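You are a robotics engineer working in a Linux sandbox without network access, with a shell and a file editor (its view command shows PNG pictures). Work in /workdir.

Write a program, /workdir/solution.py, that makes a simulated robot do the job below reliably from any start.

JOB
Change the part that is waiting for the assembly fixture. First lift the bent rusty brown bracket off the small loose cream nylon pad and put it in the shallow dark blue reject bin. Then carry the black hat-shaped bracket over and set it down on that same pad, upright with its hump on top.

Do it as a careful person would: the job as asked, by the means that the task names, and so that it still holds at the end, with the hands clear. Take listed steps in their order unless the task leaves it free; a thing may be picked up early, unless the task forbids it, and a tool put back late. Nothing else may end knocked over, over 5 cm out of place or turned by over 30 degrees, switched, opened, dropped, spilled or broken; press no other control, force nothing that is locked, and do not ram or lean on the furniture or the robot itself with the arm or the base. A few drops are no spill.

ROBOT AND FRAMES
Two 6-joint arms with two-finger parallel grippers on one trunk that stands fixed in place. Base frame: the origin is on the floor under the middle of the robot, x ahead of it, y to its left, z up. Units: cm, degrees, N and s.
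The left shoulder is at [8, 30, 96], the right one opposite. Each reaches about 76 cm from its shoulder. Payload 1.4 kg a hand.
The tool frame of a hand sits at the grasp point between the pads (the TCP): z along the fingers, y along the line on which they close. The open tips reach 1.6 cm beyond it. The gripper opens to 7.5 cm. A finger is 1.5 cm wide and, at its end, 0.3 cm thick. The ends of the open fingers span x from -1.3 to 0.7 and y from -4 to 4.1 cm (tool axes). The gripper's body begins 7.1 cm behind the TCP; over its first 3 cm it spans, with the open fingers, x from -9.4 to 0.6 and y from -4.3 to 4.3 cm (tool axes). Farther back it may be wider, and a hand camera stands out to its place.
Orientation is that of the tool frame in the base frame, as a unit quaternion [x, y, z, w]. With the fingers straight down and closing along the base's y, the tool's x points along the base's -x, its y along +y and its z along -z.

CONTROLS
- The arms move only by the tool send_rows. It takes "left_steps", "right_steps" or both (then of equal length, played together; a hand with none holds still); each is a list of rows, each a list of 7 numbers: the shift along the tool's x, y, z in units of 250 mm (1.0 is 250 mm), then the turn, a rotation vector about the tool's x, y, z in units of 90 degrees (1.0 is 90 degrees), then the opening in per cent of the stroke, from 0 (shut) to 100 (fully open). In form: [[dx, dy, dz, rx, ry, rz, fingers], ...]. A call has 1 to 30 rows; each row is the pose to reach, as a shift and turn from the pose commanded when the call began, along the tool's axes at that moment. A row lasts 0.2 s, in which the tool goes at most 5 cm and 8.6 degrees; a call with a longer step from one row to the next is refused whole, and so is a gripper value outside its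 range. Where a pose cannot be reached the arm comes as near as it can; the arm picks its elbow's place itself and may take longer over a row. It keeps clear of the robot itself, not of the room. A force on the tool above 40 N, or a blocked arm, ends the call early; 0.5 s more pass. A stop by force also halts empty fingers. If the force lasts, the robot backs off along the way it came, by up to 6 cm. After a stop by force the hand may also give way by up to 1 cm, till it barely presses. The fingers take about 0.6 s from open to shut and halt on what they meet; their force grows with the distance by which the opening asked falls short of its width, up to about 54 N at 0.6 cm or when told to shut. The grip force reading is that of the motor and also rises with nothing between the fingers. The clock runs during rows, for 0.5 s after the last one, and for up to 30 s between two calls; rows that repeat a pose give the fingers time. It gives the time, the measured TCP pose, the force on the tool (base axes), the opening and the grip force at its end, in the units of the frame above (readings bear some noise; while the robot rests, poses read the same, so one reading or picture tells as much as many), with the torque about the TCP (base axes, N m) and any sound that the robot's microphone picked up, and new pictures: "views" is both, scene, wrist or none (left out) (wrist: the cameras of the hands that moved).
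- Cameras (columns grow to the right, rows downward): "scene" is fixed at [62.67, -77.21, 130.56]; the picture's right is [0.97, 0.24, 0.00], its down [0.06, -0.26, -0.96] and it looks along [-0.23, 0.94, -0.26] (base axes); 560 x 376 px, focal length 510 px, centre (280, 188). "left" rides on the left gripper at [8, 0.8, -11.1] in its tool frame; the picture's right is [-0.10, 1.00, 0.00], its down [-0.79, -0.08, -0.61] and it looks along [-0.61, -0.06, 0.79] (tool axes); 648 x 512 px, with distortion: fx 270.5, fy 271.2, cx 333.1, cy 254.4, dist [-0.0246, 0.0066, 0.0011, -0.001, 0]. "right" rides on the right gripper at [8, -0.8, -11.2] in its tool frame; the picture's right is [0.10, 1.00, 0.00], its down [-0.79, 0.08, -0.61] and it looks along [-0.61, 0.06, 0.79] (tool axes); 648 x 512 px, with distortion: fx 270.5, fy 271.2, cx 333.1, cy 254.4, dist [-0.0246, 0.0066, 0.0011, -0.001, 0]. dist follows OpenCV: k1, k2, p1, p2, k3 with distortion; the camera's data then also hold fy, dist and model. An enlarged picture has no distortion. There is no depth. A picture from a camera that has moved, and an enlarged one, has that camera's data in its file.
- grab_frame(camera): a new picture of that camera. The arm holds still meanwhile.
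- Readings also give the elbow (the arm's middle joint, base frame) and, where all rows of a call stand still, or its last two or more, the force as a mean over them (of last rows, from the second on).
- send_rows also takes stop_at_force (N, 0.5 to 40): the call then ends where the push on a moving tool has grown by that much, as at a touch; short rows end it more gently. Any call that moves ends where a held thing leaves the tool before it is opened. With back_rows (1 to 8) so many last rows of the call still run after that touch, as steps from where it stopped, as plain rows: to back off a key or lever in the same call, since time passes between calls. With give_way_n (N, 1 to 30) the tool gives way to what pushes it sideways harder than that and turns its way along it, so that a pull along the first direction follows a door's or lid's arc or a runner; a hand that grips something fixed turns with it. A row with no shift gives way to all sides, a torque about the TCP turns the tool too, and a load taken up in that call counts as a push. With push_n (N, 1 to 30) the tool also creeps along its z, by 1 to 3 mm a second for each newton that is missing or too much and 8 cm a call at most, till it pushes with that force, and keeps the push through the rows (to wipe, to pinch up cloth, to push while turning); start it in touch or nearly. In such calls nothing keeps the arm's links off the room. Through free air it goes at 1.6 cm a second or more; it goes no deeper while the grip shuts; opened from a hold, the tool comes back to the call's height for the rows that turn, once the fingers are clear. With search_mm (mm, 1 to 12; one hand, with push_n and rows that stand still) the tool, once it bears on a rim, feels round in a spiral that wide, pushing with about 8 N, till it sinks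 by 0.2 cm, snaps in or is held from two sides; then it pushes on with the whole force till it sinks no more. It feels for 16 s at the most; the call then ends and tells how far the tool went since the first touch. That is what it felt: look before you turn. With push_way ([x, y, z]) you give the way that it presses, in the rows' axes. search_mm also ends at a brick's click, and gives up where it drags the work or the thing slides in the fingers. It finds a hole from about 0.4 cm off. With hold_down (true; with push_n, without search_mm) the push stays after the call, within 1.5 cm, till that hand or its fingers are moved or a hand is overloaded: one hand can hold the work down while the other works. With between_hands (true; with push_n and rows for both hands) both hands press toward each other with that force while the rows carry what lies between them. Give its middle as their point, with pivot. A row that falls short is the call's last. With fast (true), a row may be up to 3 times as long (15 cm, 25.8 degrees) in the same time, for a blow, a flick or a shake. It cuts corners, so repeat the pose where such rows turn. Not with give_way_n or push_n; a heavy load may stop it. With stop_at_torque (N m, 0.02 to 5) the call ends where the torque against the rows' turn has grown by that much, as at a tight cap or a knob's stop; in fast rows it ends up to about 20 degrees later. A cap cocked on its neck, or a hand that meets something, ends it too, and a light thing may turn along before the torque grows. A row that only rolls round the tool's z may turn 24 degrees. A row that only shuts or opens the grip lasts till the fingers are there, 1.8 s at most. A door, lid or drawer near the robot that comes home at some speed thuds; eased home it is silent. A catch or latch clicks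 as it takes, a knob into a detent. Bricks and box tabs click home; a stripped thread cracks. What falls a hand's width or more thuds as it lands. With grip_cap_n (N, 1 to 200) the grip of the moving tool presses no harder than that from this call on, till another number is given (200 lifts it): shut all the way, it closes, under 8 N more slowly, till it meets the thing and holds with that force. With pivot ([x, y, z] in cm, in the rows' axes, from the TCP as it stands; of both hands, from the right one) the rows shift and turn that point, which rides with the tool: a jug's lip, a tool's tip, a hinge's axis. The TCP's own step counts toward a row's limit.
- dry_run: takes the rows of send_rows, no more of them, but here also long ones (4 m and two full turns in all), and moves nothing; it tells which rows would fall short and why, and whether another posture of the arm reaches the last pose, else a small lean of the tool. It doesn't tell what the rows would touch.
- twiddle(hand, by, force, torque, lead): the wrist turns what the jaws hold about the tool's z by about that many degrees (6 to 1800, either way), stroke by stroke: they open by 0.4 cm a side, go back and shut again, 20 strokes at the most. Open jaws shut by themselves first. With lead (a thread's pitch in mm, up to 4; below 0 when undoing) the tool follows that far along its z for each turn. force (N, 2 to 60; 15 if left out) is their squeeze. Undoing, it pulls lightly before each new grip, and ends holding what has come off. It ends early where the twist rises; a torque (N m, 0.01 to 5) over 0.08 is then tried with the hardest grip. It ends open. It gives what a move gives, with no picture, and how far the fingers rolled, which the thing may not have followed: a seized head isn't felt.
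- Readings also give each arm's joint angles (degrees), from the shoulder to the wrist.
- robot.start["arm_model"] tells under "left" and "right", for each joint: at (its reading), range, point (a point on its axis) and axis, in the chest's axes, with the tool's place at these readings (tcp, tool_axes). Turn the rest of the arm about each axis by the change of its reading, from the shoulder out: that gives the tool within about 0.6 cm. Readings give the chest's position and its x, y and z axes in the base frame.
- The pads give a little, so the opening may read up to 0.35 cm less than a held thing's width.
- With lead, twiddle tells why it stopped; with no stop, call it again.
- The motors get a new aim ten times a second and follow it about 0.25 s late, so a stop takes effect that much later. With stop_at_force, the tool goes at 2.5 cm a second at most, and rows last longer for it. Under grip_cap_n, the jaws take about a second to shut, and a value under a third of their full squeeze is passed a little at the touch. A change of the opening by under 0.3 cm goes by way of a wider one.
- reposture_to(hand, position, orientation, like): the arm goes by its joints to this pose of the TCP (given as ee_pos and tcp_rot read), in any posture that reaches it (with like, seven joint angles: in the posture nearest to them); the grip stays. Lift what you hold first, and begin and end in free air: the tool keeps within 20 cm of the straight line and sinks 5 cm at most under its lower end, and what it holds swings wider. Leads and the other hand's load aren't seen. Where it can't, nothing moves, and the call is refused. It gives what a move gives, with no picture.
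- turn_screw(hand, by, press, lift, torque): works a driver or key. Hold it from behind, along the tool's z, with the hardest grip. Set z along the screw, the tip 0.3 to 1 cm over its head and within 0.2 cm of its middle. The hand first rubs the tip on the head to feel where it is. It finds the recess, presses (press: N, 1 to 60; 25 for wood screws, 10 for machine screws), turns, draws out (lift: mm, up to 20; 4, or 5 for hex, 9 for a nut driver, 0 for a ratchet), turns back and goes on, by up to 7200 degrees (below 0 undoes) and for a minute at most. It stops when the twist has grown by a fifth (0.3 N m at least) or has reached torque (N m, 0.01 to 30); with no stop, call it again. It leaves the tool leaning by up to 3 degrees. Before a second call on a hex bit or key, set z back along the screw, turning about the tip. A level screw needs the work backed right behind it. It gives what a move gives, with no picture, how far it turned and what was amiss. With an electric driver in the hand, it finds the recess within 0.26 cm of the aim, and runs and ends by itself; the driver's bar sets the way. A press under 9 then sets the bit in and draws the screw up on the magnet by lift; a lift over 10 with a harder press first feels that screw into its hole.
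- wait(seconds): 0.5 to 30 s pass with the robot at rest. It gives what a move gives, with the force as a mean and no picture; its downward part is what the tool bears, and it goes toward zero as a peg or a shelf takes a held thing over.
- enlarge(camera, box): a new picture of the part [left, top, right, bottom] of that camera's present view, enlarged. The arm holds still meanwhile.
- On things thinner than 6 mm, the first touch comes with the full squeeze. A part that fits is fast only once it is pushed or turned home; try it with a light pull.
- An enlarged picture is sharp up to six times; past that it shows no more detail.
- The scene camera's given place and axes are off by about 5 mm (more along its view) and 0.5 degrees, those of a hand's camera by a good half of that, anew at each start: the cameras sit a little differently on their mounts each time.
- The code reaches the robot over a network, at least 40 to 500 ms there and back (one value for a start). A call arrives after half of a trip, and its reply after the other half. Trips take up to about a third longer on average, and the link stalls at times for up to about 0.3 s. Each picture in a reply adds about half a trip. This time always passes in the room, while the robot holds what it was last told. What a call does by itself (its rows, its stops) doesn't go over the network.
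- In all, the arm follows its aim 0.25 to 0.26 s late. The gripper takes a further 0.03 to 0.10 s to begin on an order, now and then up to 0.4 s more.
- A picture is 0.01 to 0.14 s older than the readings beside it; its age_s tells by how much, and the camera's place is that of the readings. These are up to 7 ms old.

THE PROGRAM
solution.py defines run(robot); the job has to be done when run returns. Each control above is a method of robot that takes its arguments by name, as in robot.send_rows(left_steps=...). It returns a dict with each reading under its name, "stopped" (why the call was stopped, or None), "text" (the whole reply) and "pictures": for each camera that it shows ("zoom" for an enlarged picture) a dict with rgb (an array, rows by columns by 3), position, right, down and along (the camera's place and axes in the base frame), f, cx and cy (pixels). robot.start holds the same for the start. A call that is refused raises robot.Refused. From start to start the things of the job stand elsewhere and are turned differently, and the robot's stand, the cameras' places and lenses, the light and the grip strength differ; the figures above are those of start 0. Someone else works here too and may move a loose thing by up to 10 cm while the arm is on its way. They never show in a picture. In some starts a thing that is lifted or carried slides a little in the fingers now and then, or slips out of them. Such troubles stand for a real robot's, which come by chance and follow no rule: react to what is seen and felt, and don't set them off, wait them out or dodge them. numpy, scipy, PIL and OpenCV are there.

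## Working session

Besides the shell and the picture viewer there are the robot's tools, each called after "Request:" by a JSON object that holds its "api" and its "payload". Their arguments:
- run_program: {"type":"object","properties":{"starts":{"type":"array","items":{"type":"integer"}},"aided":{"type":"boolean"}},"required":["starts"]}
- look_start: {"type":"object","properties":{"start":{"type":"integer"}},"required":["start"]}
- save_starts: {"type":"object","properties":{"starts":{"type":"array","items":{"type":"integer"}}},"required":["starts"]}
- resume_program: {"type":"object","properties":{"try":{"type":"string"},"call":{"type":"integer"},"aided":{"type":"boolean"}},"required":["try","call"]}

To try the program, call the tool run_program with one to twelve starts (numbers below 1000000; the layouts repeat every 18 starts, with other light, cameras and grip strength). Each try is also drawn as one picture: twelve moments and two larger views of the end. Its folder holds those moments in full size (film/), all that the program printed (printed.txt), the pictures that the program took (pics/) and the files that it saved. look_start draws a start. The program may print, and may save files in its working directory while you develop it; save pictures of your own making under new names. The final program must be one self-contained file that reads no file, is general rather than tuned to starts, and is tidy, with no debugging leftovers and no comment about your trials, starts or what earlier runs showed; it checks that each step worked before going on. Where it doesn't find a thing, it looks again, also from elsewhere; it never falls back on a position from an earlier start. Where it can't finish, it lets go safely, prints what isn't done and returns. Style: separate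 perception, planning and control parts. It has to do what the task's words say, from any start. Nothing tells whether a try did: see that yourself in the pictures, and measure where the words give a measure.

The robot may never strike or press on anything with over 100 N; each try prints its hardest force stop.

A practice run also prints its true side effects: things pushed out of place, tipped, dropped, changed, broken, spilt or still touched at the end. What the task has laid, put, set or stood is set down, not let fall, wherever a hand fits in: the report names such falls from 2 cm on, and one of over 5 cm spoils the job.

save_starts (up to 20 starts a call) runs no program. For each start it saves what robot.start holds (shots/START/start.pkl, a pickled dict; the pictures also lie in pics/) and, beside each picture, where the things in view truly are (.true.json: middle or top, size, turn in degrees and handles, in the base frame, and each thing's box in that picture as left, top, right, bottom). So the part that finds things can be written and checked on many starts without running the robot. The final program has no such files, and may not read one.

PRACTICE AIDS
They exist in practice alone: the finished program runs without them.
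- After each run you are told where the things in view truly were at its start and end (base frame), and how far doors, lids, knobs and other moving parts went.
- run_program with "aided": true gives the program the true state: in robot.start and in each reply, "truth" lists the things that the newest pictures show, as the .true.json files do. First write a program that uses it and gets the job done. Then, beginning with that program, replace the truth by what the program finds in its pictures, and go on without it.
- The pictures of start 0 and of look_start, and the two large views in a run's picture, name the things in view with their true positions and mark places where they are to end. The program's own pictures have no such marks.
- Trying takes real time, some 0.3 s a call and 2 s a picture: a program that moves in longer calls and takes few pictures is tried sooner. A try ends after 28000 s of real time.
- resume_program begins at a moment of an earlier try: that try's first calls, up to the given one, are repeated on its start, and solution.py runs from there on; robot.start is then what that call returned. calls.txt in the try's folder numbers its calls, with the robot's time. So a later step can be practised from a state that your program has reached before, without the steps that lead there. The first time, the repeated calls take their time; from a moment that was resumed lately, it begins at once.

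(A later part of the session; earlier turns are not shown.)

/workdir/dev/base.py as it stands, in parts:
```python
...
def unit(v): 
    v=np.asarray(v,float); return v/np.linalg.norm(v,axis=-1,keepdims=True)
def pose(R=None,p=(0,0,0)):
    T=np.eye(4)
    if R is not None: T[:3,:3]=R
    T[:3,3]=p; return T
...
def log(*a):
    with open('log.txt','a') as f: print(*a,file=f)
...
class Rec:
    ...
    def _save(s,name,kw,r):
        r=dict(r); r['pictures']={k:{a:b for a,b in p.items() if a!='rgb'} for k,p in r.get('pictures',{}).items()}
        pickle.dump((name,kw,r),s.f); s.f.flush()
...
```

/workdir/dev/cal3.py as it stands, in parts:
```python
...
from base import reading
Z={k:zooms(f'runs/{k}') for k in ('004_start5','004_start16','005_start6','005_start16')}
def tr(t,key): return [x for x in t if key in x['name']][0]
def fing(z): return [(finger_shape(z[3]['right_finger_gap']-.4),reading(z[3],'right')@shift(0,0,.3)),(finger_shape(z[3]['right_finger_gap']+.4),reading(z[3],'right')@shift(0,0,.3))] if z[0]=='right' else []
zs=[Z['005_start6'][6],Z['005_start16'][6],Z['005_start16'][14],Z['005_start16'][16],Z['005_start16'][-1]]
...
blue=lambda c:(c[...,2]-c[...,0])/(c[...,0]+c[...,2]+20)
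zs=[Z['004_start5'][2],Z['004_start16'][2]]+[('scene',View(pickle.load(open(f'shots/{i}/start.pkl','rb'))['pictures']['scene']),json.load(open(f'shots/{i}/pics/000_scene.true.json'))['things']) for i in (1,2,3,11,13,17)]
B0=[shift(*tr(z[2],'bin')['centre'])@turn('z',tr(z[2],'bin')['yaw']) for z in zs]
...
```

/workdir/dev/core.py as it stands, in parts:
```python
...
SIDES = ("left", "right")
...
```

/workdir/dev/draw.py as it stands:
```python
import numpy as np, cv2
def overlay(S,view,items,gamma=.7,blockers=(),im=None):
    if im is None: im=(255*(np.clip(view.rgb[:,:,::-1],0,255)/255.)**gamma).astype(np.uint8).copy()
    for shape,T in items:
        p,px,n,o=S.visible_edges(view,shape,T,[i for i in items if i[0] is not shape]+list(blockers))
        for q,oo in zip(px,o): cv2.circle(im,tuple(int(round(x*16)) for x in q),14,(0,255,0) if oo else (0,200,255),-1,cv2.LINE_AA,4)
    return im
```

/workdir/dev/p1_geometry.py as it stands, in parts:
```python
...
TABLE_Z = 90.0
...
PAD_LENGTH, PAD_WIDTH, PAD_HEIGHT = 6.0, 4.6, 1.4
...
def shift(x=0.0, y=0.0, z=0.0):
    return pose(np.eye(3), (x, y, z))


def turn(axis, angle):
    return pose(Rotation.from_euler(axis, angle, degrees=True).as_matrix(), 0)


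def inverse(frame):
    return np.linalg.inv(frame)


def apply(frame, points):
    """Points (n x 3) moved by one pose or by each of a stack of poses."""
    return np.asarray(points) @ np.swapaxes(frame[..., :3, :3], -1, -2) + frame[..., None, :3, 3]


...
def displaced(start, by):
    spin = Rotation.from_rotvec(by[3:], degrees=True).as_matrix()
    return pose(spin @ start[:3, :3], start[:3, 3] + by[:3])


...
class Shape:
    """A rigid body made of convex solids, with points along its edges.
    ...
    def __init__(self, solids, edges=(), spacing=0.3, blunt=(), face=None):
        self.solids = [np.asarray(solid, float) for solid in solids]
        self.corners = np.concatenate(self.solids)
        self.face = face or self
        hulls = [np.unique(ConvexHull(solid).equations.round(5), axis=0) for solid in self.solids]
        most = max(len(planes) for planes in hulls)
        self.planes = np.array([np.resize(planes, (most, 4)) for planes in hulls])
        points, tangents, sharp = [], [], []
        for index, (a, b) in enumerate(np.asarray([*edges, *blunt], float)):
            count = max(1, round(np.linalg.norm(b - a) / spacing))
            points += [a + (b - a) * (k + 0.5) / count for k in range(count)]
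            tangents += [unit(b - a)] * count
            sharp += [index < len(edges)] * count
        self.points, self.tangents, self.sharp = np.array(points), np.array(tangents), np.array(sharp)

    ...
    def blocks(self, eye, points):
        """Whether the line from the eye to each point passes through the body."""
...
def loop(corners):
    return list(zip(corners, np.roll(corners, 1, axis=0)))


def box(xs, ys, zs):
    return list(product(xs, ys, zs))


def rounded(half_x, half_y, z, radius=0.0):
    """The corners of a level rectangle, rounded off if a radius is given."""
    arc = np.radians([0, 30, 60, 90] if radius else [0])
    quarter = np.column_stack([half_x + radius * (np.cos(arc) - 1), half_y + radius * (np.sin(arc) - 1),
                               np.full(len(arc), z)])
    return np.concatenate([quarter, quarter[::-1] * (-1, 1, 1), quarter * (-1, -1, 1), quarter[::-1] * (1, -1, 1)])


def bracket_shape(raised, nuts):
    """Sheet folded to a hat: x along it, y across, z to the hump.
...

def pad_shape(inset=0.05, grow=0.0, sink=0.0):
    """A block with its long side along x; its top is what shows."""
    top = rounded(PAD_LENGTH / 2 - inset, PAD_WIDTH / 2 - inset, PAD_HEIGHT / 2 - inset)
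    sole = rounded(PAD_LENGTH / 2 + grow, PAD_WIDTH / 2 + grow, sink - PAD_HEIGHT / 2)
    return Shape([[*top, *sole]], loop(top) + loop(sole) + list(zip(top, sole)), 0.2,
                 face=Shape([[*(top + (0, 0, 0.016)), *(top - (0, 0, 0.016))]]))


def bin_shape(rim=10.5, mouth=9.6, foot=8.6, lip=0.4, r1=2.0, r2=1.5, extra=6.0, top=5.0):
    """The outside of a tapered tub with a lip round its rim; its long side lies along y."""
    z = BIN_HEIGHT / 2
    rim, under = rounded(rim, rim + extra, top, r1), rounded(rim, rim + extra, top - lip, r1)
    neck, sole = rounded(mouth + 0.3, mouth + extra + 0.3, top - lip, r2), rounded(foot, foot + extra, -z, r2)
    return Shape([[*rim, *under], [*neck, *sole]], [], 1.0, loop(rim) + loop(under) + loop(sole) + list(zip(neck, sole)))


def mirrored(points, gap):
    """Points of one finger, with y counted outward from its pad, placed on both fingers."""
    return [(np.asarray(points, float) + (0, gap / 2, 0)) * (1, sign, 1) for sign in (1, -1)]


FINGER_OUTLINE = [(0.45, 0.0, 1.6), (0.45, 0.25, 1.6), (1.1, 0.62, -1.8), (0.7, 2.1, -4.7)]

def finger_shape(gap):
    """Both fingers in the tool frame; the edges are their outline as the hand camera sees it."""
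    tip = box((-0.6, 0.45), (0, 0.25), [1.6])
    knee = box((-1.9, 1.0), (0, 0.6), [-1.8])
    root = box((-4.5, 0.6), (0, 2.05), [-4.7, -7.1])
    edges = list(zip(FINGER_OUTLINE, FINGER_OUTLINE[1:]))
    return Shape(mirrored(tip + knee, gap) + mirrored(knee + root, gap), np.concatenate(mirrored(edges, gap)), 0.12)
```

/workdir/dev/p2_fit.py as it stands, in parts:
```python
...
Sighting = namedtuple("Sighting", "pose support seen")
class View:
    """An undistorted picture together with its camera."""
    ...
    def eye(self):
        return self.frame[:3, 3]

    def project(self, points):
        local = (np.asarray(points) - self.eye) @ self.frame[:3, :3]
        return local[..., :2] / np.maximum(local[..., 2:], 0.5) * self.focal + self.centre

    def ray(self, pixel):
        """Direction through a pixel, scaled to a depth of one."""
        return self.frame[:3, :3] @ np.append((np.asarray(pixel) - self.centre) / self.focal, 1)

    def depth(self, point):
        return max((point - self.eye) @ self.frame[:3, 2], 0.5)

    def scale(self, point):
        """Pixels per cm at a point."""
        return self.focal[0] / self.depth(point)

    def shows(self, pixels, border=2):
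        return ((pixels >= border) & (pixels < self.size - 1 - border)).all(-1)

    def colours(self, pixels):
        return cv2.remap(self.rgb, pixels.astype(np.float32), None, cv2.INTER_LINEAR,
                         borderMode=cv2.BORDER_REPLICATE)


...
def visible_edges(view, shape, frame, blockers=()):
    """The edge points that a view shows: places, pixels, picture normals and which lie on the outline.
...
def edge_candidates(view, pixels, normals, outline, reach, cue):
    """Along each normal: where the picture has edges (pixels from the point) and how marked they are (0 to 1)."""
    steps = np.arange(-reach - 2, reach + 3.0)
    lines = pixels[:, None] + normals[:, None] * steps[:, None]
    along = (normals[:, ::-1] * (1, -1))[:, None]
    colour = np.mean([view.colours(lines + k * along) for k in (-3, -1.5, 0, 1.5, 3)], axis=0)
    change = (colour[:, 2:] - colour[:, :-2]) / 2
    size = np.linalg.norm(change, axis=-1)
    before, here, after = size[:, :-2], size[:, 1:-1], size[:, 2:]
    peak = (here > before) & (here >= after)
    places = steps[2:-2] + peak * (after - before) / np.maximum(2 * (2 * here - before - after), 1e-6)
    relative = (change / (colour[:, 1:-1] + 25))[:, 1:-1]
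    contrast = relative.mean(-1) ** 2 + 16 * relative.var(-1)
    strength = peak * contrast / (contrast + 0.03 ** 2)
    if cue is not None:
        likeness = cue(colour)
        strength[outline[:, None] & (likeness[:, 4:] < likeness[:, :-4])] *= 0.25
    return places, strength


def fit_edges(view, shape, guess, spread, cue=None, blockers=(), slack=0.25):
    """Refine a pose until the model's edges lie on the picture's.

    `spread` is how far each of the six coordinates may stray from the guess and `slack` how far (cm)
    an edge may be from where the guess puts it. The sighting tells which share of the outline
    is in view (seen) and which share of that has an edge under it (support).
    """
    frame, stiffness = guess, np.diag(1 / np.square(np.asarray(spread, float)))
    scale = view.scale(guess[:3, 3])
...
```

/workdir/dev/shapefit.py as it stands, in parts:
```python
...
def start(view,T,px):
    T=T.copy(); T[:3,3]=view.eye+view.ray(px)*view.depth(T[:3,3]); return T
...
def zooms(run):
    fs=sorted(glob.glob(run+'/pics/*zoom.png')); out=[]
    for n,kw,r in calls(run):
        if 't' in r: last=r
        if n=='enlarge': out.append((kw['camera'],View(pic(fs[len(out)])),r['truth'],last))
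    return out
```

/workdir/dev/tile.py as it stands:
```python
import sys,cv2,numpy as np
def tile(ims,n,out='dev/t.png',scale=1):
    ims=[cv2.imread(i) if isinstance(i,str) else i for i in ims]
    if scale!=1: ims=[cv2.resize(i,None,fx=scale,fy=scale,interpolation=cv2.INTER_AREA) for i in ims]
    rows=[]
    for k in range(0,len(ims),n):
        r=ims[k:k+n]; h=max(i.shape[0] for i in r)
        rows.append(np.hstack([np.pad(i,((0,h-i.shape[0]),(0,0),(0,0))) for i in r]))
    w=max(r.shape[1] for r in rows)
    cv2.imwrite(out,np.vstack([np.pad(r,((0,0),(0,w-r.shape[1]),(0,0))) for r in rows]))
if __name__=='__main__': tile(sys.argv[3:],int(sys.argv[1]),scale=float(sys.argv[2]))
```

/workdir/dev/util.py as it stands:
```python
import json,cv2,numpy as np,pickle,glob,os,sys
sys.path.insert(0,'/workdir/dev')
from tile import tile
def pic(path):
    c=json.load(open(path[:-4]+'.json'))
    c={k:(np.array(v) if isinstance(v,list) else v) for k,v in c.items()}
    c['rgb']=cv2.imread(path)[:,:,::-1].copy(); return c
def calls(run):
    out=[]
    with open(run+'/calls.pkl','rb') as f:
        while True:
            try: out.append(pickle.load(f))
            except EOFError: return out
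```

```bash
cd /workdir && cat > dev/cal4.py <<'E'
from shapefit import *
from base import reading
np.set_printoptions(suppress=True,linewidth=200)
def mk(t,gap):
    o=[(t[0],0.0,1.6),(t[1],t[2],1.6),(t[3],t[4],t[5]),(t[6],t[7],-4.7)]
    ed=np.concatenate(mirrored(list(zip(o,o[1:]))+[((t[0],0,1.6),(t[8],0,1.6)),((t[8],0,1.6),(t[9],0,-1.8))],gap))
    return ed
def mount(side):
    s=1 if side=='right' else -1
    return pose(Rotation.from_matrix(np.array([[s*.1,.995,0],[-.786,s*.079,-.612],[-.6095,s*.06,.7905]]).T).as_matrix(),(8,-s*.8,-11.1))
V=[]
for i in range(18):
    s=pickle.load(open(f'shots/{i}/start.pkl','rb'))
    for side in SIDES: V.append((View(s['pictures'][side],mount(side)),7.5,(i,side)))
for run,st,ks in (('006_start5',5,(5,6,7)),('004_start5',5,(3,9)),('004_start16',16,(3,9)),('005_start6',6,(9,10)),('005_start16',16,(9,10,11,13))):
    Z=zooms('runs/'+run)
    for k in ks: z=Z[k]; z[1].frame=mount('right'); V.append((z[1],z[3]['right_finger_gap'],(st,'right'))); assert z[0]=='right'
keys=sorted({v[2] for v in V}); N=[3,16,16,5,12]*2
th=np.array([.45,.45,.25,1.1,.62,-1.8,.7,2.1,-.6,-1.9]); D=np.zeros((len(keys),3))
def pts(t,gap):
    e=mk(t,gap); return np.concatenate([a+(b-a)*((np.arange(n)+.5)/n)[:,None] for (a,b),n in zip(e,N)]),np.concatenate([[unit(b-a)]*n for (a,b),n in zip(e,N)])
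for it,gate in enumerate((.4,.3,.2,.15,.1,.07,.05,.05)):
    obs=[]
    for v,g,key in V:
        P,T=pts(th,g); P=P+D[keys.index(key)]; px=v.project(P); al=unit(v.project(P+.05*T)-px); n=al[:,::-1]*(1,-1); sc=v.scale(np.zeros(3))
        cen=np.array([v.project(np.array([-.5,np.sign(y)*(g/2+.3),-1.5])+D[keys.index(key)]) for y in np.repeat([1,-1],len(P)//2)])
        n*=np.sign(((cen-px)*n).sum(1))[:,None]
        pl,st=edge_candidates(v,px,n,np.ones(len(P),bool),int(gate*sc*2+2),dark); w=st*np.exp(-.5*(pl/(gate*sc))**2); j=w.argmax(1); a=np.arange(len(j))
        obs.append((px+n*pl[a,j][:,None],n,st[a,j]*v.shows(px)*(st[a,j]>.3)))
    def f(x):
        c={g:pts(x[:10],g)[0] for g in {v[1] for v in V}}; d=x[10:].reshape(-1,3)
        return np.concatenate([((v.project(c[g]+d[keys.index(k)])-o[0])*o[1]).sum(1)*o[2] for (v,g,k),o in zip(V,obs)]+[x[10:]*.5,(x[:10]-th)*(100 if it<2 else 1)])
    r=least_squares(f,np.r_[th,D.ravel()],loss='soft_l1',f_scale=.5,max_nfev=6); th=r.x[:10]; D=r.x[10:].reshape(-1,3)
print(th.round(3),np.abs(r.fun).mean())
for side in SIDES:
    d=np.array([x for x,k in zip(D,keys) if k[1]==side]); print(side,d.mean(0).round(2),d.std(0).round(2),(d@mount(side)[:3,:3]).std(0).round(2))
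print([D[keys.index((s,'right'))].round(2) for s in (5,6,16)])
ims=[]
for v,g,k in [V[1],V[37],V[-6]]:
    im=(255*(v.rgb[:,:,::-1]/255)**.6).astype(np.uint8).copy()
    for q in v.project(pts(th,g)[0]+D[keys.index(k)]): cv2.circle(im,tuple(int(round(x*16)) for x in q),14,(0,255,0),-1,cv2.LINE_AA,4)
    ims.append(im[130:])
tile(ims,3)
E
time python3 dev/cal4.py
```

```text
[ 0.504  0.652  0.193  0.779  0.641 -1.342  0.794  2.031 -0.675 -3.14 ] 0.2973533206968073
left [-0.02  0.04 -0.03] [0.25 0.16 0.28] [0.17 0.12 0.35]
right [ 0.02  0.01 -0.08] [0.22 0.19 0.27] [0.19 0.19 0.29]
[array([ 0.12,  0.19, -0.16]), array([-0.12,  0.04, -0.43]), array([0.06, 0.27, 0.09])]
real	0m17.394s
user	0m22.897s
sys	0m0.691s
```

View /workdir/dev/t.png

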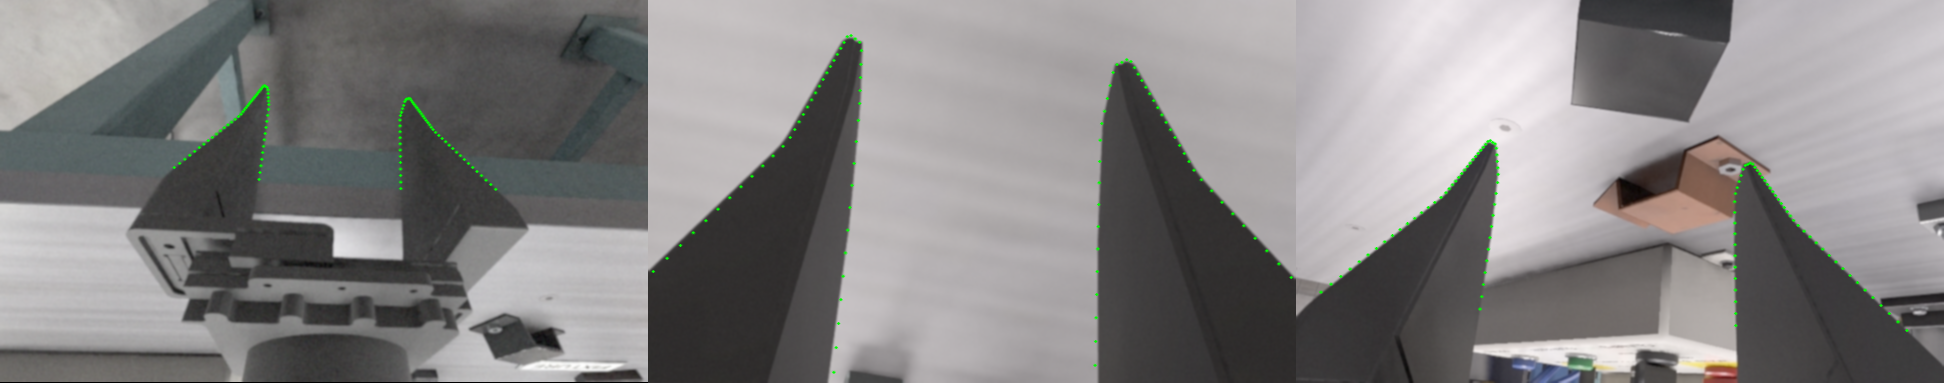

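```bash
cd /workdir && python3 - <<'E'
s=open('dev/p1_geometry.py').read()
a=s.index('def pad_shape'); b=s.index('def bin_shape')
s=s[:a]+'''def pad_shape():
    """A block with its long side along x; its top is what stands out."""
    top = rounded(PAD_LENGTH / 2 - 0.03, PAD_WIDTH / 2 - 0.03, PAD_HEIGHT / 2 - 0.07)
    sole = rounded(PAD_LENGTH / 2 - 0.03, PAD_WIDTH / 2 - 0.03, -PAD_HEIGHT / 2)
    face = Shape([[*(top + (0, 0, 0.016)), *(top - (0, 0, 0.016))]])
    return Shape([[*top, *sole]], loop(top) + loop(sole) + list(zip(top, sole)), 0.2, face=face)


'''+s[b:]
s=s.replace("def bin_shape(rim=10.5, mouth=9.6, foot=8.6, lip=0.4, r1=2.0, r2=1.5, extra=6.0, top=5.0):","def bin_shape(rim=11.0, mouth=9.9, foot=8.9, lip=0.4, r1=1.9, r2=1.2, extra=6.0, top=4.7, extra2=6.0):").replace("rounded(foot, foot + extra, -z, r2)","rounded(foot, foot + extra2, -z, r2)")
s=s[:s.index('FINGER_OUTLINE')]+'''def finger_shape(gap, margin=0.0):
    """Both fingers in the tool frame, thickened by `margin`; the edges are their outline in the hand camera."""
    def section(near, far, thickness, z):
        return [(near + margin, -margin, z), (near + margin, thickness + margin, z),
                (far - margin, 0.7 * thickness + margin, z), (far - margin, -margin, z)]
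    tip, knee = section(0.6, -0.68, 0.2, 1.6 + margin), section(0.78, -2.8, 0.64, -1.34)
    root, base = section(0.79, -4.6, 2.03, -4.7), section(0.6, -6.0, 2.4, -7.1)
    edges = [(tip[0], tip[1]), (tip[0], tip[3]), (tip[1], knee[1]), (tip[3], knee[3]), (knee[1], root[1])]
    solids = [solid for part in (tip + knee, knee + root, root + base) for solid in mirrored(part, gap)]
    return Shape(solids, [], 0.12, np.concatenate(mirrored(edges, gap)))


def hand_points(gap):
    """Points over the outside of a hand, in the tool frame: fingers, slide, barrel and camera."""
    def line(a, b, count):
        return list(np.linspace(a, b, count))
    finger = (line((0.6, 0.2, 1.6), (0.8, 0.65, -1.3), 3) + line((0.8, 1.1, -2.4), (0.8, 2.0, -4.7), 3)
              + line((-0.7, 0.2, 1.6), (-4.6, 1.2, -4.7), 5) + line((0.8, 2.45, -6.0), (-9.0, 2.45, -6.0), 7)
              + line((0.8, 2.45, -7.4), (-9.0, 2.45, -7.4), 7))
    slide = (line((0.6, -4.3, -8.0), (0.6, 4.3, -8.0), 5) + line((0.6, -4.3, -10.0), (0.6, 4.3, -10.0), 5)
             + box((-9.4, -4.4), (-4.3, 4.3), (-7.1, -10.0)))
    barrel = [(2.9 * np.cos(a) - 4.4, 2.9 * np.sin(a), z) for a in np.radians(range(0, 360, 60)) for z in (-13, -17)]
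    camera = box((7.2, 9.9), (-1.9, 1.9), (-10.6, -13.2)) + line((0, 0, -13.0), (6, 0, -12.0), 4)
    return np.concatenate([*mirrored(finger, gap), slide, barrel, camera])
'''
s=s.replace("        self.face = face or self\n","        self.radius = np.linalg.norm(self.corners, axis=1).max()\n        self.face = face or self\n")
open('dev/p1_geometry.py','w').write(s)
s=open('dev/p2_fit.py').read()
s=s.replace('''    if cue is not None:
        likeness = cue(colour)
        strength[outline[:, None] & (likeness[:, 4:] < likeness[:, :-4])] *= 0.25
''','''    likeness = cue(colour[outline])
    strength[outline] *= np.clip(0.3 + 2.5 * (likeness[:, 4:] - likeness[:, :-4]), 0.15, 1)
''')
s=s.replace("def fit_edges(view, shape, guess, spread, cue=None, blockers=(), slack=0.25):","def fit_edges(view, shape, guess, spread, cue, blockers=(), slack=0.25):")
open('dev/p2_fit.py','w').write(s)
E
cat > dev/p3_search.py <<'E'


def rustiness(rgb):
    return 10 * (rgb[..., 0] - rgb[..., 1]) / (rgb[..., 0] + rgb[..., 1] + 20)


def blueness(rgb):
    return 8 * (rgb[..., 2] - rgb[..., 0]) / (rgb[..., 2] + rgb[..., 0] + 20)


def darkness(rgb):
    return -2.5 * np.log(rgb.max(-1) + 10)


def creaminess(rgb):
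    return 2.5 * np.log(rgb[..., 1] + 10) + 12 * (rgb[..., 1] - rgb[..., 2]) / (rgb[..., 1] + rgb[..., 2] + 20)


# A kind of thing: its cue is the measure of colour that sets it off from the table, its rests are the
# ways it can lie, and it looks the same again after a turn by its period.
Kind = namedtuple("Kind", "name shape cue rests period")
BRACKET_RESTS = (0, 180, 90, -90)
RUSTY = Kind("rusty bracket", bracket_shape(1.1, [-3.6]), rustiness, BRACKET_RESTS, 360)
HAT = Kind("hat bracket", bracket_shape(0.0, [-3.6, 3.6]), darkness, BRACKET_RESTS, 180)
PAD = Kind("pad", pad_shape(), creaminess, (0,), 180)
BIN = Kind("reject bin", bin_shape(), blueness, (0,), 180)


def lowest(kind, frame):
    return apply(frame, kind.shape.corners)[..., 2].min(-1)


def resting(kind, frame, height=TABLE_Z):
    """The pose raised or lowered until the thing touches a level surface."""
    return shift(z=height - lowest(kind, frame)) @ frame


def levelled(kind, frame, within):
    """The pose set exactly on the nearest of the thing's rests, if that is no more than `within` away."""
    up = max((frame[:3, :3] @ turn("x", rest)[2, :3] for rest in kind.rests), key=lambda axis: axis[2])
    angle = np.degrees(np.arccos(min(up[2], 1)))
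    if angle > within:
        return frame
    return displaced(frame, np.append(np.zeros(3), unit(np.cross(up, (0, 0, 1))) * angle))


def likely_spots(view, kind, count, blockers=()):
    """The places on the table where a patch of the thing's colour and size stands out most."""
    radius, height = kind.shape.radius, -lowest(kind, np.eye(4))
    grid = np.array(box(np.arange(26.0, 82), np.arange(-62.0, 72), [TABLE_Z + height + 0.4]))
    grid = grid[view.shows(view.project(grid), 4)]
    for other, place in blockers:
        local = apply(inverse(place), np.vstack([view.eye, grid]))
        grid = grid[~other.blocks(local[0], local[1:])]
    if not len(grid):
        return []
    circle = np.array([(np.cos(a), np.sin(a), 0) for a in np.radians(range(0, 360, 20))])
    rise = (unit((grid - view.eye) * (1, 1, 0)) @ circle.T)[..., None] * (0, 0, height)
    inner = kind.cue(view.colours(view.project(grid[:, None] + 0.25 * radius * circle)))
    outer = kind.cue(view.colours(view.project(grid[:, None] + 1.2 * radius * circle + rise)))
    score = np.clip(inner - np.percentile(outer, 65, axis=1)[:, None], -0.5, 2).mean(1)
    spots = []
    while len(spots) < count and score.max() > 0.25:
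        spots.append(grid[score.argmax()])
        score[np.linalg.norm(grid - spots[-1], axis=1) < 1.1 * radius] = 0
    return spots


def match_outlines(view, kind, guesses, reach, blockers=()):
    """Slide each guess up to `reach` (cm) across the picture to where its outline matches best.

    Gives (score, pose) for each, the best first.
    """
    middle = guesses[0][:3, 3]
    scale = view.scale(middle)
    zoom = 30 / (kind.shape.radius * scale)
    slide = int(reach * scale * zoom) + 1
    half = slide + 48
    corner = view.project(middle) - half / zoom
    smooth = cv2.GaussianBlur(view.rgb, (0, 0), max(0.5 / zoom - 0.4, 0.1))
    patch = cv2.warpAffine(smooth, np.column_stack([np.eye(2), -corner]) * zoom, (2 * half, 2 * half),
                           borderMode=cv2.BORDER_REPLICATE)
    down, across = np.gradient(cv2.GaussianBlur(kind.cue(patch), (0, 0), 0.7))
    strength, direction = np.tanh(np.hypot(across, down) / 0.25), np.arctan2(down, across)
    responses = np.array([strength * np.maximum(np.cos(direction - k * np.pi / 8), 0) ** 6 for k in range(16)])
    windows = np.lib.stride_tricks.sliding_window_view(responses, (2 * slide + 1,) * 2, axis=(1, 2))
    matches = []
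    for guess in guesses:
        _, pixels, normals, outline = visible_edges(view, kind.shape, guess, blockers)
        cells = np.rint((pixels[outline] - corner) * zoom).astype(int) - slide
        cells, first = np.unique(np.clip(cells, 0, windows.shape[1] - 1), axis=0, return_index=True)
        if len(cells) < 8:
            continue
        ways = np.rint(np.arctan2(*normals[outline][first].T[::-1]) * 8 / np.pi).astype(int) % 16
        scores = windows[ways, cells[:, 1], cells[:, 0]].mean(0)
        moved = (np.array(np.unravel_index(scores.argmax(), scores.shape))[::-1] - slide) / zoom
        place = view.eye + view.ray(view.project(guess[:3, 3]) + moved) * view.depth(guess[:3, 3])
        matches.append((scores.max(), pose(guess[:3, :3], place)))
    return sorted(matches, key=lambda match: -match[0])


def best_fit(view, kind, guesses, reach, spread, blockers=(), tries=3):
    """The best supported sighting that any of the guesses leads to."""
    best = Sighting(guesses[0], 0.0, 0.0)
    for _, start in match_outlines(view, kind, guesses, reach, blockers)[:tries]:
        found = fit_edges(view, kind.shape, start, spread, kind.cue, blockers, 0.045 * kind.shape.radius)
        best = max(best, found, key=lambda sighting: sighting.support)
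    return best


def lying_at(kind, spot, step):
    """Poses of a thing at a spot of the table: on each of its rests, turned in steps."""
    attitudes = [turn("x", rest) for rest in kind.rests]
    if kind is RUSTY:
        attitudes.append(turn("y", -10))
    return [resting(kind, shift(*spot) @ turn("z", yaw) @ attitude)
            for attitude in attitudes for yaw in range(0, kind.period, step)]


def ranked_spots(view, kind, blockers=()):
    """Likely spots in a wide picture, ordered by how well the thing's outline matches there."""
    ranked = []
    for spot in likely_spots(view, kind, 8, blockers):
        matches = match_outlines(view, kind, lying_at(kind, spot, 30), 0.5 * kind.shape.radius)
        if matches:
            score, frame = matches[0]
            sight = frame[:3, 3] - view.eye
            ranked.append((score, view.eye + sight * (resting(kind, frame)[2, 3] - view.eye[2]) / sight[2]))
    return [spot for _, spot in sorted(ranked, key=lambda item: -item[0])]


def identify(view, kind, spot, blockers=()):
    """Find how a thing lies near a spot, knowing nothing else about it."""
    sway = 10 if len(kind.rests) > 1 else 1
    spread = (1, 1, 1, sway, sway, 10)
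    found = best_fit(view, kind, lying_at(kind, spot, 10), 0.6 * kind.shape.radius, spread, blockers, tries=8)
    return max(found, track(view, kind, found.pose, 0.5, blockers, sway), key=lambda sighting: sighting.support)


def track(view, kind, guess, reach, blockers=(), sway=5):
    """Find a thing that lies about as guessed, up to `reach` away."""
    sight = guess[:3, 3] - view.eye
    stretch = unit(sight) * min(0.07 * np.linalg.norm(sight), 2.0)
    guesses = [displaced(guess, np.append(far * stretch, (0, 0, yaw))) for far in (0, -1, 1) for yaw in (0, -6, 6)]
    return best_fit(view, kind, guesses, reach, (1, 1, 1, sway, sway, 6), blockers)


def finger_offset(view, gap):
    """Where a view in the tool frame shows the fingers, against where they should be; None if unclear."""
    fingers = Kind("fingers", finger_shape(gap), darkness, (), 360)
    guesses = [shift(*view.frame[:3, 2] * far) for far in (0, -0.5, 0.5)]
    found = best_fit(view, fingers, guesses, 0.6, (0.3, 0.3, 0.3, 0.05, 0.05, 0.05))
    return found.pose if found.support > 0.5 else None
E
cat dev/p1_geometry.py dev/p2_fit.py dev/p3_search.py > dev/core.py; cat > dev/t1.py <<'E'
from util import *
from core import *
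import time
np.set_printoptions(suppress=True,linewidth=200)
for i in range(18):
    v=View(pickle.load(open(f'shots/{i}/start.pkl','rb'))['pictures']['scene']); T=json.load(open(f'shots/{i}/pics/000_scene.true.json'))['things']
    out=[];t0=time.time()
    for k,key in ((RUSTY,'rusty'),(HAT,'hat'),(BIN,'bin')):
        c=[t for t in T if key in t['name']][0]['centre']
        sp=ranked_spots(v,k); d=[np.linalg.norm((s-c)[:2]) for s in sp]
        out.append(f'{key} {np.argmin(d)}/{len(d)} {min(d):.1f} first {d[0]:.1f}')
    print(i,' | '.join(out),round(time.time()-t0,1))
E
python3 dev/t1.py
```

```text
0 rusty 0/3 1.7 first 1.7 | hat 0/8 0.5 first 0.5 | bin 2/5 3.0 first 10.1 1.0
1 rusty 1/4 1.1 first 1.2 | hat 3/8 1.4 first 26.4 | bin 3/5 3.7 first 8.1 1.0
2 rusty 1/6 0.7 first 0.7 | hat 0/8 0.6 first 0.6 | bin 1/5 1.3 first 2.3 1.3
3 rusty 0/5 1.4 first 1.4 | hat 0/8 1.8 first 1.8 | bin 0/4 1.2 first 1.2 1.4
4 rusty 0/8 1.0 first 1.0 | hat 7/8 1.3 first 22.1 | bin 0/5 3.8 first 3.8 1.9
5 rusty 0/8 1.0 first 1.0 | hat 1/8 0.9 first 33.7 | bin 0/3 1.1 first 1.1 1.4
6 rusty 1/4 0.7 first 0.7 | hat 1/8 1.1 first 44.4 | bin 1/7 5.1 first 7.6 1.2
7 rusty 0/8 0.9 first 0.9 | hat 1/8 1.3 first 38.0 | bin 1/6 1.7 first 11.7 1.7
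8 rusty 0/8 1.1 first 1.1 | hat 2/8 1.0 first 60.6 | bin 0/5 2.8 first 2.8 1.7
9 rusty 0/8 2.2 first 2.2 | hat 0/8 2.5 first 2.5 | bin 0/5 3.4 first 3.4 1.5
10 rusty 0/6 3.0 first 3.0 | hat 3/8 2.4 first 36.8 | bin 0/4 1.9 first 1.9 1.2
11 rusty 0/4 0.8 first 0.8 | hat 0/8 0.5 first 0.5 | bin 0/5 2.2 first 2.2 1.0
12 rusty 0/8 0.1 first 0.1 | hat 7/8 18.3 first 39.0 | bin 1/5 1.3 first 4.4 1.5
13 rusty 0/8 1.4 first 1.4 | hat 0/8 1.4 first 1.4 | bin 0/5 1.4 first 1.4 1.4
14 rusty 0/3 0.6 first 0.6 | hat 0/8 0.3 first 0.3 | bin 1/3 5.1 first 7.3 1.0
15 rusty 1/7 0.7 first 0.9 | hat 2/8 0.9 first 30.3 | bin 0/5 2.8 first 2.8 1.4
16 rusty 0/6 0.2 first 0.2 | hat 2/8 0.3 first 36.8 | bin 0/4 3.2 first 3.2 1.3
17 rusty 2/6 0.5 first 1.4 | hat 0/8 1.1 first 1.1 | bin 1/8 4.6 first 5.3 1.4
```

```bash
cd /workdir && ls -la . dev runs && cat dev/p1_geometry.py
```

```text
.:
total 32
drwxr-xr-x  7 agent agent 4096 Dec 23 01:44 .
drwxr-xr-x 22 root  root  4096 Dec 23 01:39 ..
drwxr-xr-x  2 agent agent 4096 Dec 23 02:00 dev
drwxr-xr-x  2 agent agent 4096 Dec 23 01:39 pics
drwxr-xr-x 10 agent agent 4096 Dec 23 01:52 runs
drwxr-xr-x 20 agent agent 4096 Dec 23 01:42 shots
-rw-r--r--  1 agent agent 3751 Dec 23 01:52 solution.py
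drwxr-xr-x  3 agent agent 4096 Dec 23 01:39 start0

dev:
total 9032
drwxr-xr-x 2 agent agent    4096 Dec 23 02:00 .
drwxr-xr-x 7 agent agent    4096 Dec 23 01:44 ..
-rw-r--r-- 1 agent agent  459266 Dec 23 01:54 A.png
-rw-r--r-- 1 agent agent  470145 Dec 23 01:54 B.png
-rw-r--r-- 1 agent agent  524878 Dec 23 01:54 C.png
-rw-r--r-- 1 agent agent  543133 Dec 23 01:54 D.png
-rw-r--r-- 1 agent agent    2993 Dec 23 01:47 base.py
-rw-r--r-- 1 agent agent    1260 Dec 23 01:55 cal.py
-rw-r--r-- 1 agent agent    3233 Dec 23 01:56 cal2.py
-rw-r--r-- 1 agent agent    1689 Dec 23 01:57 cal3.py
-rw-r--r-- 1 agent agent    2843 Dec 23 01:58 cal4.py
-rw-r--r-- 1 agent agent   22999 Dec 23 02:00 core.py
-rw-r--r-- 1 agent agent     456 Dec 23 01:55 draw.py
-rw-r--r-- 1 agent agent 2762357 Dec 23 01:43 m0.png
-rw-r--r-- 1 agent agent 2799855 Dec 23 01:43 m1.png
-rw-r--r-- 1 agent agent     399 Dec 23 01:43 mont.py
-rw-r--r-- 1 agent agent    8974 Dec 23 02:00 p1_geometry.py
-rw-r--r-- 1 agent agent    6526 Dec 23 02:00 p2_fit.py
-rw-r--r-- 1 agent agent    7499 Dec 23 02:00 p3_search.py
-rw-r--r-- 1 agent agent    3077 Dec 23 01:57 shapefit.py
-rw-r--r-- 1 agent agent  654485 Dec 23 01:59 t.png
-rw-r--r-- 1 agent agent     619 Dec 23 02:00 t1.py
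-rw-r--r-- 1 agent agent     629 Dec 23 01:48 tile.py
-rw-r--r-- 1 agent agent     543 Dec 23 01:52 tri.py
-rw-r--r-- 1 agent agent     464 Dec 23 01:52 util.py
-rw-r--r-- 1 agent agent  907252 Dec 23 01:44 z.png

runs:
total 40
drwxr-xr-x 10 agent agent 4096 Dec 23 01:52 .
drwxr-xr-x  7 agent agent 4096 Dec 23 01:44 ..
drwxr-xr-x  3 agent agent 4096 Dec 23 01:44 002_start6
drwxr-xr-x  4 agent agent 4096 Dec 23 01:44 003_start13
drwxr-xr-x  4 agent agent 4096 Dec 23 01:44 003_start5
drwxr-xr-x  4 agent agent 4096 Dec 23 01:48 004_start16
drwxr-xr-x  4 agent agent 4096 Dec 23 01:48 004_start5
drwxr-xr-x  4 agent agent 4096 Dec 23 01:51 005_start16
drwxr-xr-x  4 agent agent 4096 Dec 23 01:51 005_start6
drwxr-xr-x  4 agent agent 4096 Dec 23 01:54 006_start5
"""Swap the part on the nylon pad: rusty bracket into the reject bin, hat bracket onto the pad.

The file has five parts: geometry and models, perception, planning, control and the job.
Lengths are in cm and angles in degrees; a pose is a 4 x 4 matrix, in the base frame unless named otherwise.
"""
from collections import namedtuple
from itertools import product

import cv2
import numpy as np
from scipy.spatial import ConvexHull
from scipy.spatial.transform import Rotation

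# ======================================================================================
# Geometry and models
# ======================================================================================

TABLE_Z = 90.0
STROKE = 7.5
BRACKET_WIDTH, BRACKET_HEIGHT, SHEET = 4.36, 2.2, 0.25
PAD_LENGTH, PAD_WIDTH, PAD_HEIGHT = 6.0, 4.6, 1.4
BIN_HEIGHT, BIN_FLOOR = 10.0, 0.3
SIDES = ("left", "right")


def unit(v):
    return v / np.maximum(np.linalg.norm(v, axis=-1, keepdims=True), 1e-9)


def pose(rotation, position):
    result = np.eye(4)
    result[:3, :3], result[:3, 3] = rotation, position
    return result


def shift(x=0.0, y=0.0, z=0.0):
    return pose(np.eye(3), (x, y, z))


def turn(axis, angle):
    return pose(Rotation.from_euler(axis, angle, degrees=True).as_matrix(), 0)


def inverse(frame):
    return np.linalg.inv(frame)


def apply(frame, points):
    """Points (n x 3) moved by one pose or by each of a stack of poses."""
    return np.asarray(points) @ np.swapaxes(frame[..., :3, :3], -1, -2) + frame[..., None, :3, 3]


def offset(start, end):
    """The shift and the rotation vector, in base axes, that lead from one pose to another."""
    spin = Rotation.from_matrix(end[:3, :3] @ start[:3, :3].T).as_rotvec(degrees=True)
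    return np.concatenate([end[:3, 3] - start[:3, 3], spin])


def displaced(start, by):
    spin = Rotation.from_rotvec(by[3:], degrees=True).as_matrix()
    return pose(spin @ start[:3, :3], start[:3, 3] + by[:3])


def separation(a, b):
    """Distance and angle between two poses."""
    between = offset(a, b)
    return np.linalg.norm(between[:3]), np.linalg.norm(between[3:])


def tilt(frame):
    return np.degrees(np.arccos(np.clip(frame[..., 2, 2], -1, 1)))


class Shape:
    """A rigid body made of convex solids, with points along its edges.

    Blunt edges show only where they form the outline. `face` is the part of the body that stands out
    in a picture, if not all of it does.
    """

    def __init__(self, solids, edges=(), spacing=0.3, blunt=(), face=None):
        self.solids = [np.asarray(solid, float) for solid in solids]
        self.corners = np.concatenate(self.solids)
        self.radius = np.linalg.norm(self.corners, axis=1).max()
        self.face = face or self
        hulls = [np.unique(ConvexHull(solid).equations.round(5), axis=0) for solid in self.solids]
        most = max(len(planes) for planes in hulls)
        self.planes = np.array([np.resize(planes, (most, 4)) for planes in hulls])
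        points, tangents, sharp = [], [], []
        for index, (a, b) in enumerate(np.asarray([*edges, *blunt], float)):
            count = max(1, round(np.linalg.norm(b - a) / spacing))
            points += [a + (b - a) * (k + 0.5) / count for k in range(count)]
            tangents += [unit(b - a)] * count
            sharp += [index < len(edges)] * count
        self.points, self.tangents, self.sharp = np.array(points), np.array(tangents), np.array(sharp)

    def plane_heights(self, points):
        flat = self.planes.reshape(-1, 4)
        return (points @ flat[:, :3].T + flat[:, 3]).reshape(points.shape[:-1] + self.planes.shape[:2])

    def distance(self, points):
        """A lower bound on the distance of each point from the body; negative inside it."""
        return self.plane_heights(points).max(-1).min(-1)

    def blocks(self, eye, points):
        """Whether the line from the eye to each point passes through the body."""
        first, last = self.plane_heights(eye) + 0.015, self.plane_heights(points) + 0.015
        drop = np.where(first == last, 1e-9, first - last)
        enter = np.where(drop > 0, first / drop, 0).max(-1)
        leave = np.where(drop < 0, first / drop, 1).min(-1)
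        return (np.maximum(enter, 0) < np.minimum(leave, 1)).any(-1)


def loop(corners):
    return list(zip(corners, np.roll(corners, 1, axis=0)))


def box(xs, ys, zs):
    return list(product(xs, ys, zs))


def rounded(half_x, half_y, z, radius=0.0):
    """The corners of a level rectangle, rounded off if a radius is given."""
    arc = np.radians([0, 30, 60, 90] if radius else [0])
    quarter = np.column_stack([half_x + radius * (np.cos(arc) - 1), half_y + radius * (np.sin(arc) - 1),
                               np.full(len(arc), z)])
    return np.concatenate([quarter, quarter[::-1] * (-1, 1, 1), quarter * (-1, -1, 1), quarter[::-1] * (1, -1, 1)])


def bracket_shape(raised, nuts):
    """Sheet folded to a hat: x along it, y across, z to the hump.

    The tip of the +x flange is bent up by `raised`; `nuts` are the x of its weld nuts.
    """
    low, high = (SHEET - BRACKET_HEIGHT) / 2, 0.955
    middle = np.array([(-4.5, low), (-2.52, low), (-2.06, high), (2.06, high), (2.52, low), (4.5, low + raised)])
    normals = unit(np.diff(middle, axis=0)) @ [[0, 1], [-1, 0]]
    before, after = normals[[0, 0, 1, 2, 3, 4]], normals[[0, 1, 2, 3, 4, 4]]
    mitre = (before + after) / (1 + (before * after).sum(1, keepdims=True)) * SHEET / 2
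    profile = np.concatenate([middle + mitre, (middle - mitre)[::-1]])
    ends = [np.insert(profile, 1, y, axis=1) for y in (BRACKET_WIDTH / 2, -BRACKET_WIDTH / 2)]
    solids = [[end[i] for end in ends for i in (k, k + 1, 10 - k, 11 - k)] for k in range(5)]
    edges = loop(ends[0]) + loop(ends[1]) + list(zip(*ends))
    for x in nuts:
        base = np.array([(x + 0.63 * np.cos(a), 0.63 * np.sin(a), low) for a in np.radians(range(0, 360, 60))])
        top = base + (0, 0, 0.52)
        solids.append([*base, *top])
        edges += loop(top)
    return Shape(solids, edges)


def pad_shape():
    """A block with its long side along x; its top is what stands out."""
    top = rounded(PAD_LENGTH / 2 - 0.03, PAD_WIDTH / 2 - 0.03, PAD_HEIGHT / 2 - 0.07)
    sole = rounded(PAD_LENGTH / 2 - 0.03, PAD_WIDTH / 2 - 0.03, -PAD_HEIGHT / 2)
    face = Shape([[*(top + (0, 0, 0.016)), *(top - (0, 0, 0.016))]])
    return Shape([[*top, *sole]], loop(top) + loop(sole) + list(zip(top, sole)), 0.2, face=face)


def bin_shape(rim=11.0, mouth=9.9, foot=8.9, lip=0.4, r1=1.9, r2=1.2, extra=6.0, top=4.7, extra2=6.0):
    """The outside of a tapered tub with a lip round its rim; its long side lies along y."""
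    z = BIN_HEIGHT / 2
    rim, under = rounded(rim, rim + extra, top, r1), rounded(rim, rim + extra, top - lip, r1)
    neck, sole = rounded(mouth + 0.3, mouth + extra + 0.3, top - lip, r2), rounded(foot, foot + extra2, -z, r2)
    return Shape([[*rim, *under], [*neck, *sole]], [], 1.0, loop(rim) + loop(under) + loop(sole) + list(zip(neck, sole)))


def mirrored(points, gap):
    """Points of one finger, with y counted outward from its pad, placed on both fingers."""
    return [(np.asarray(points, float) + (0, gap / 2, 0)) * (1, sign, 1) for sign in (1, -1)]


def finger_shape(gap, margin=0.0):
    """Both fingers in the tool frame, thickened by `margin`; the edges are their outline in the hand camera."""
    def section(near, far, thickness, z):
        return [(near + margin, -margin, z), (near + margin, thickness + margin, z),
                (far - margin, 0.7 * thickness + margin, z), (far - margin, -margin, z)]
    tip, knee = section(0.6, -0.68, 0.2, 1.6 + margin), section(0.78, -2.8, 0.64, -1.34)
    root, base = section(0.79, -4.6, 2.03, -4.7), section(0.6, -6.0, 2.4, -7.1)
    edges = [(tip[0], tip[1]), (tip[0], tip[3]), (tip[1], knee[1]), (tip[3], knee[3]), (knee[1], root[1])]
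    solids = [solid for part in (tip + knee, knee + root, root + base) for solid in mirrored(part, gap)]
    return Shape(solids, [], 0.12, np.concatenate(mirrored(edges, gap)))


def hand_points(gap):
    """Points over the outside of a hand, in the tool frame: fingers, slide, barrel and camera."""
    def line(a, b, count):
        return list(np.linspace(a, b, count))
    finger = (line((0.6, 0.2, 1.6), (0.8, 0.65, -1.3), 3) + line((0.8, 1.1, -2.4), (0.8, 2.0, -4.7), 3)
              + line((-0.7, 0.2, 1.6), (-4.6, 1.2, -4.7), 5) + line((0.8, 2.45, -6.0), (-9.0, 2.45, -6.0), 7)
              + line((0.8, 2.45, -7.4), (-9.0, 2.45, -7.4), 7))
    slide = (line((0.6, -4.3, -8.0), (0.6, 4.3, -8.0), 5) + line((0.6, -4.3, -10.0), (0.6, 4.3, -10.0), 5)
             + box((-9.4, -4.4), (-4.3, 4.3), (-7.1, -10.0)))
    barrel = [(2.9 * np.cos(a) - 4.4, 2.9 * np.sin(a), z) for a in np.radians(range(0, 360, 60)) for z in (-13, -17)]
    camera = box((7.2, 9.9), (-1.9, 1.9), (-10.6, -13.2)) + line((0, 0, -13.0), (6, 0, -12.0), 4)
    return np.concatenate([*mirrored(finger, gap), slide, barrel, camera])
```

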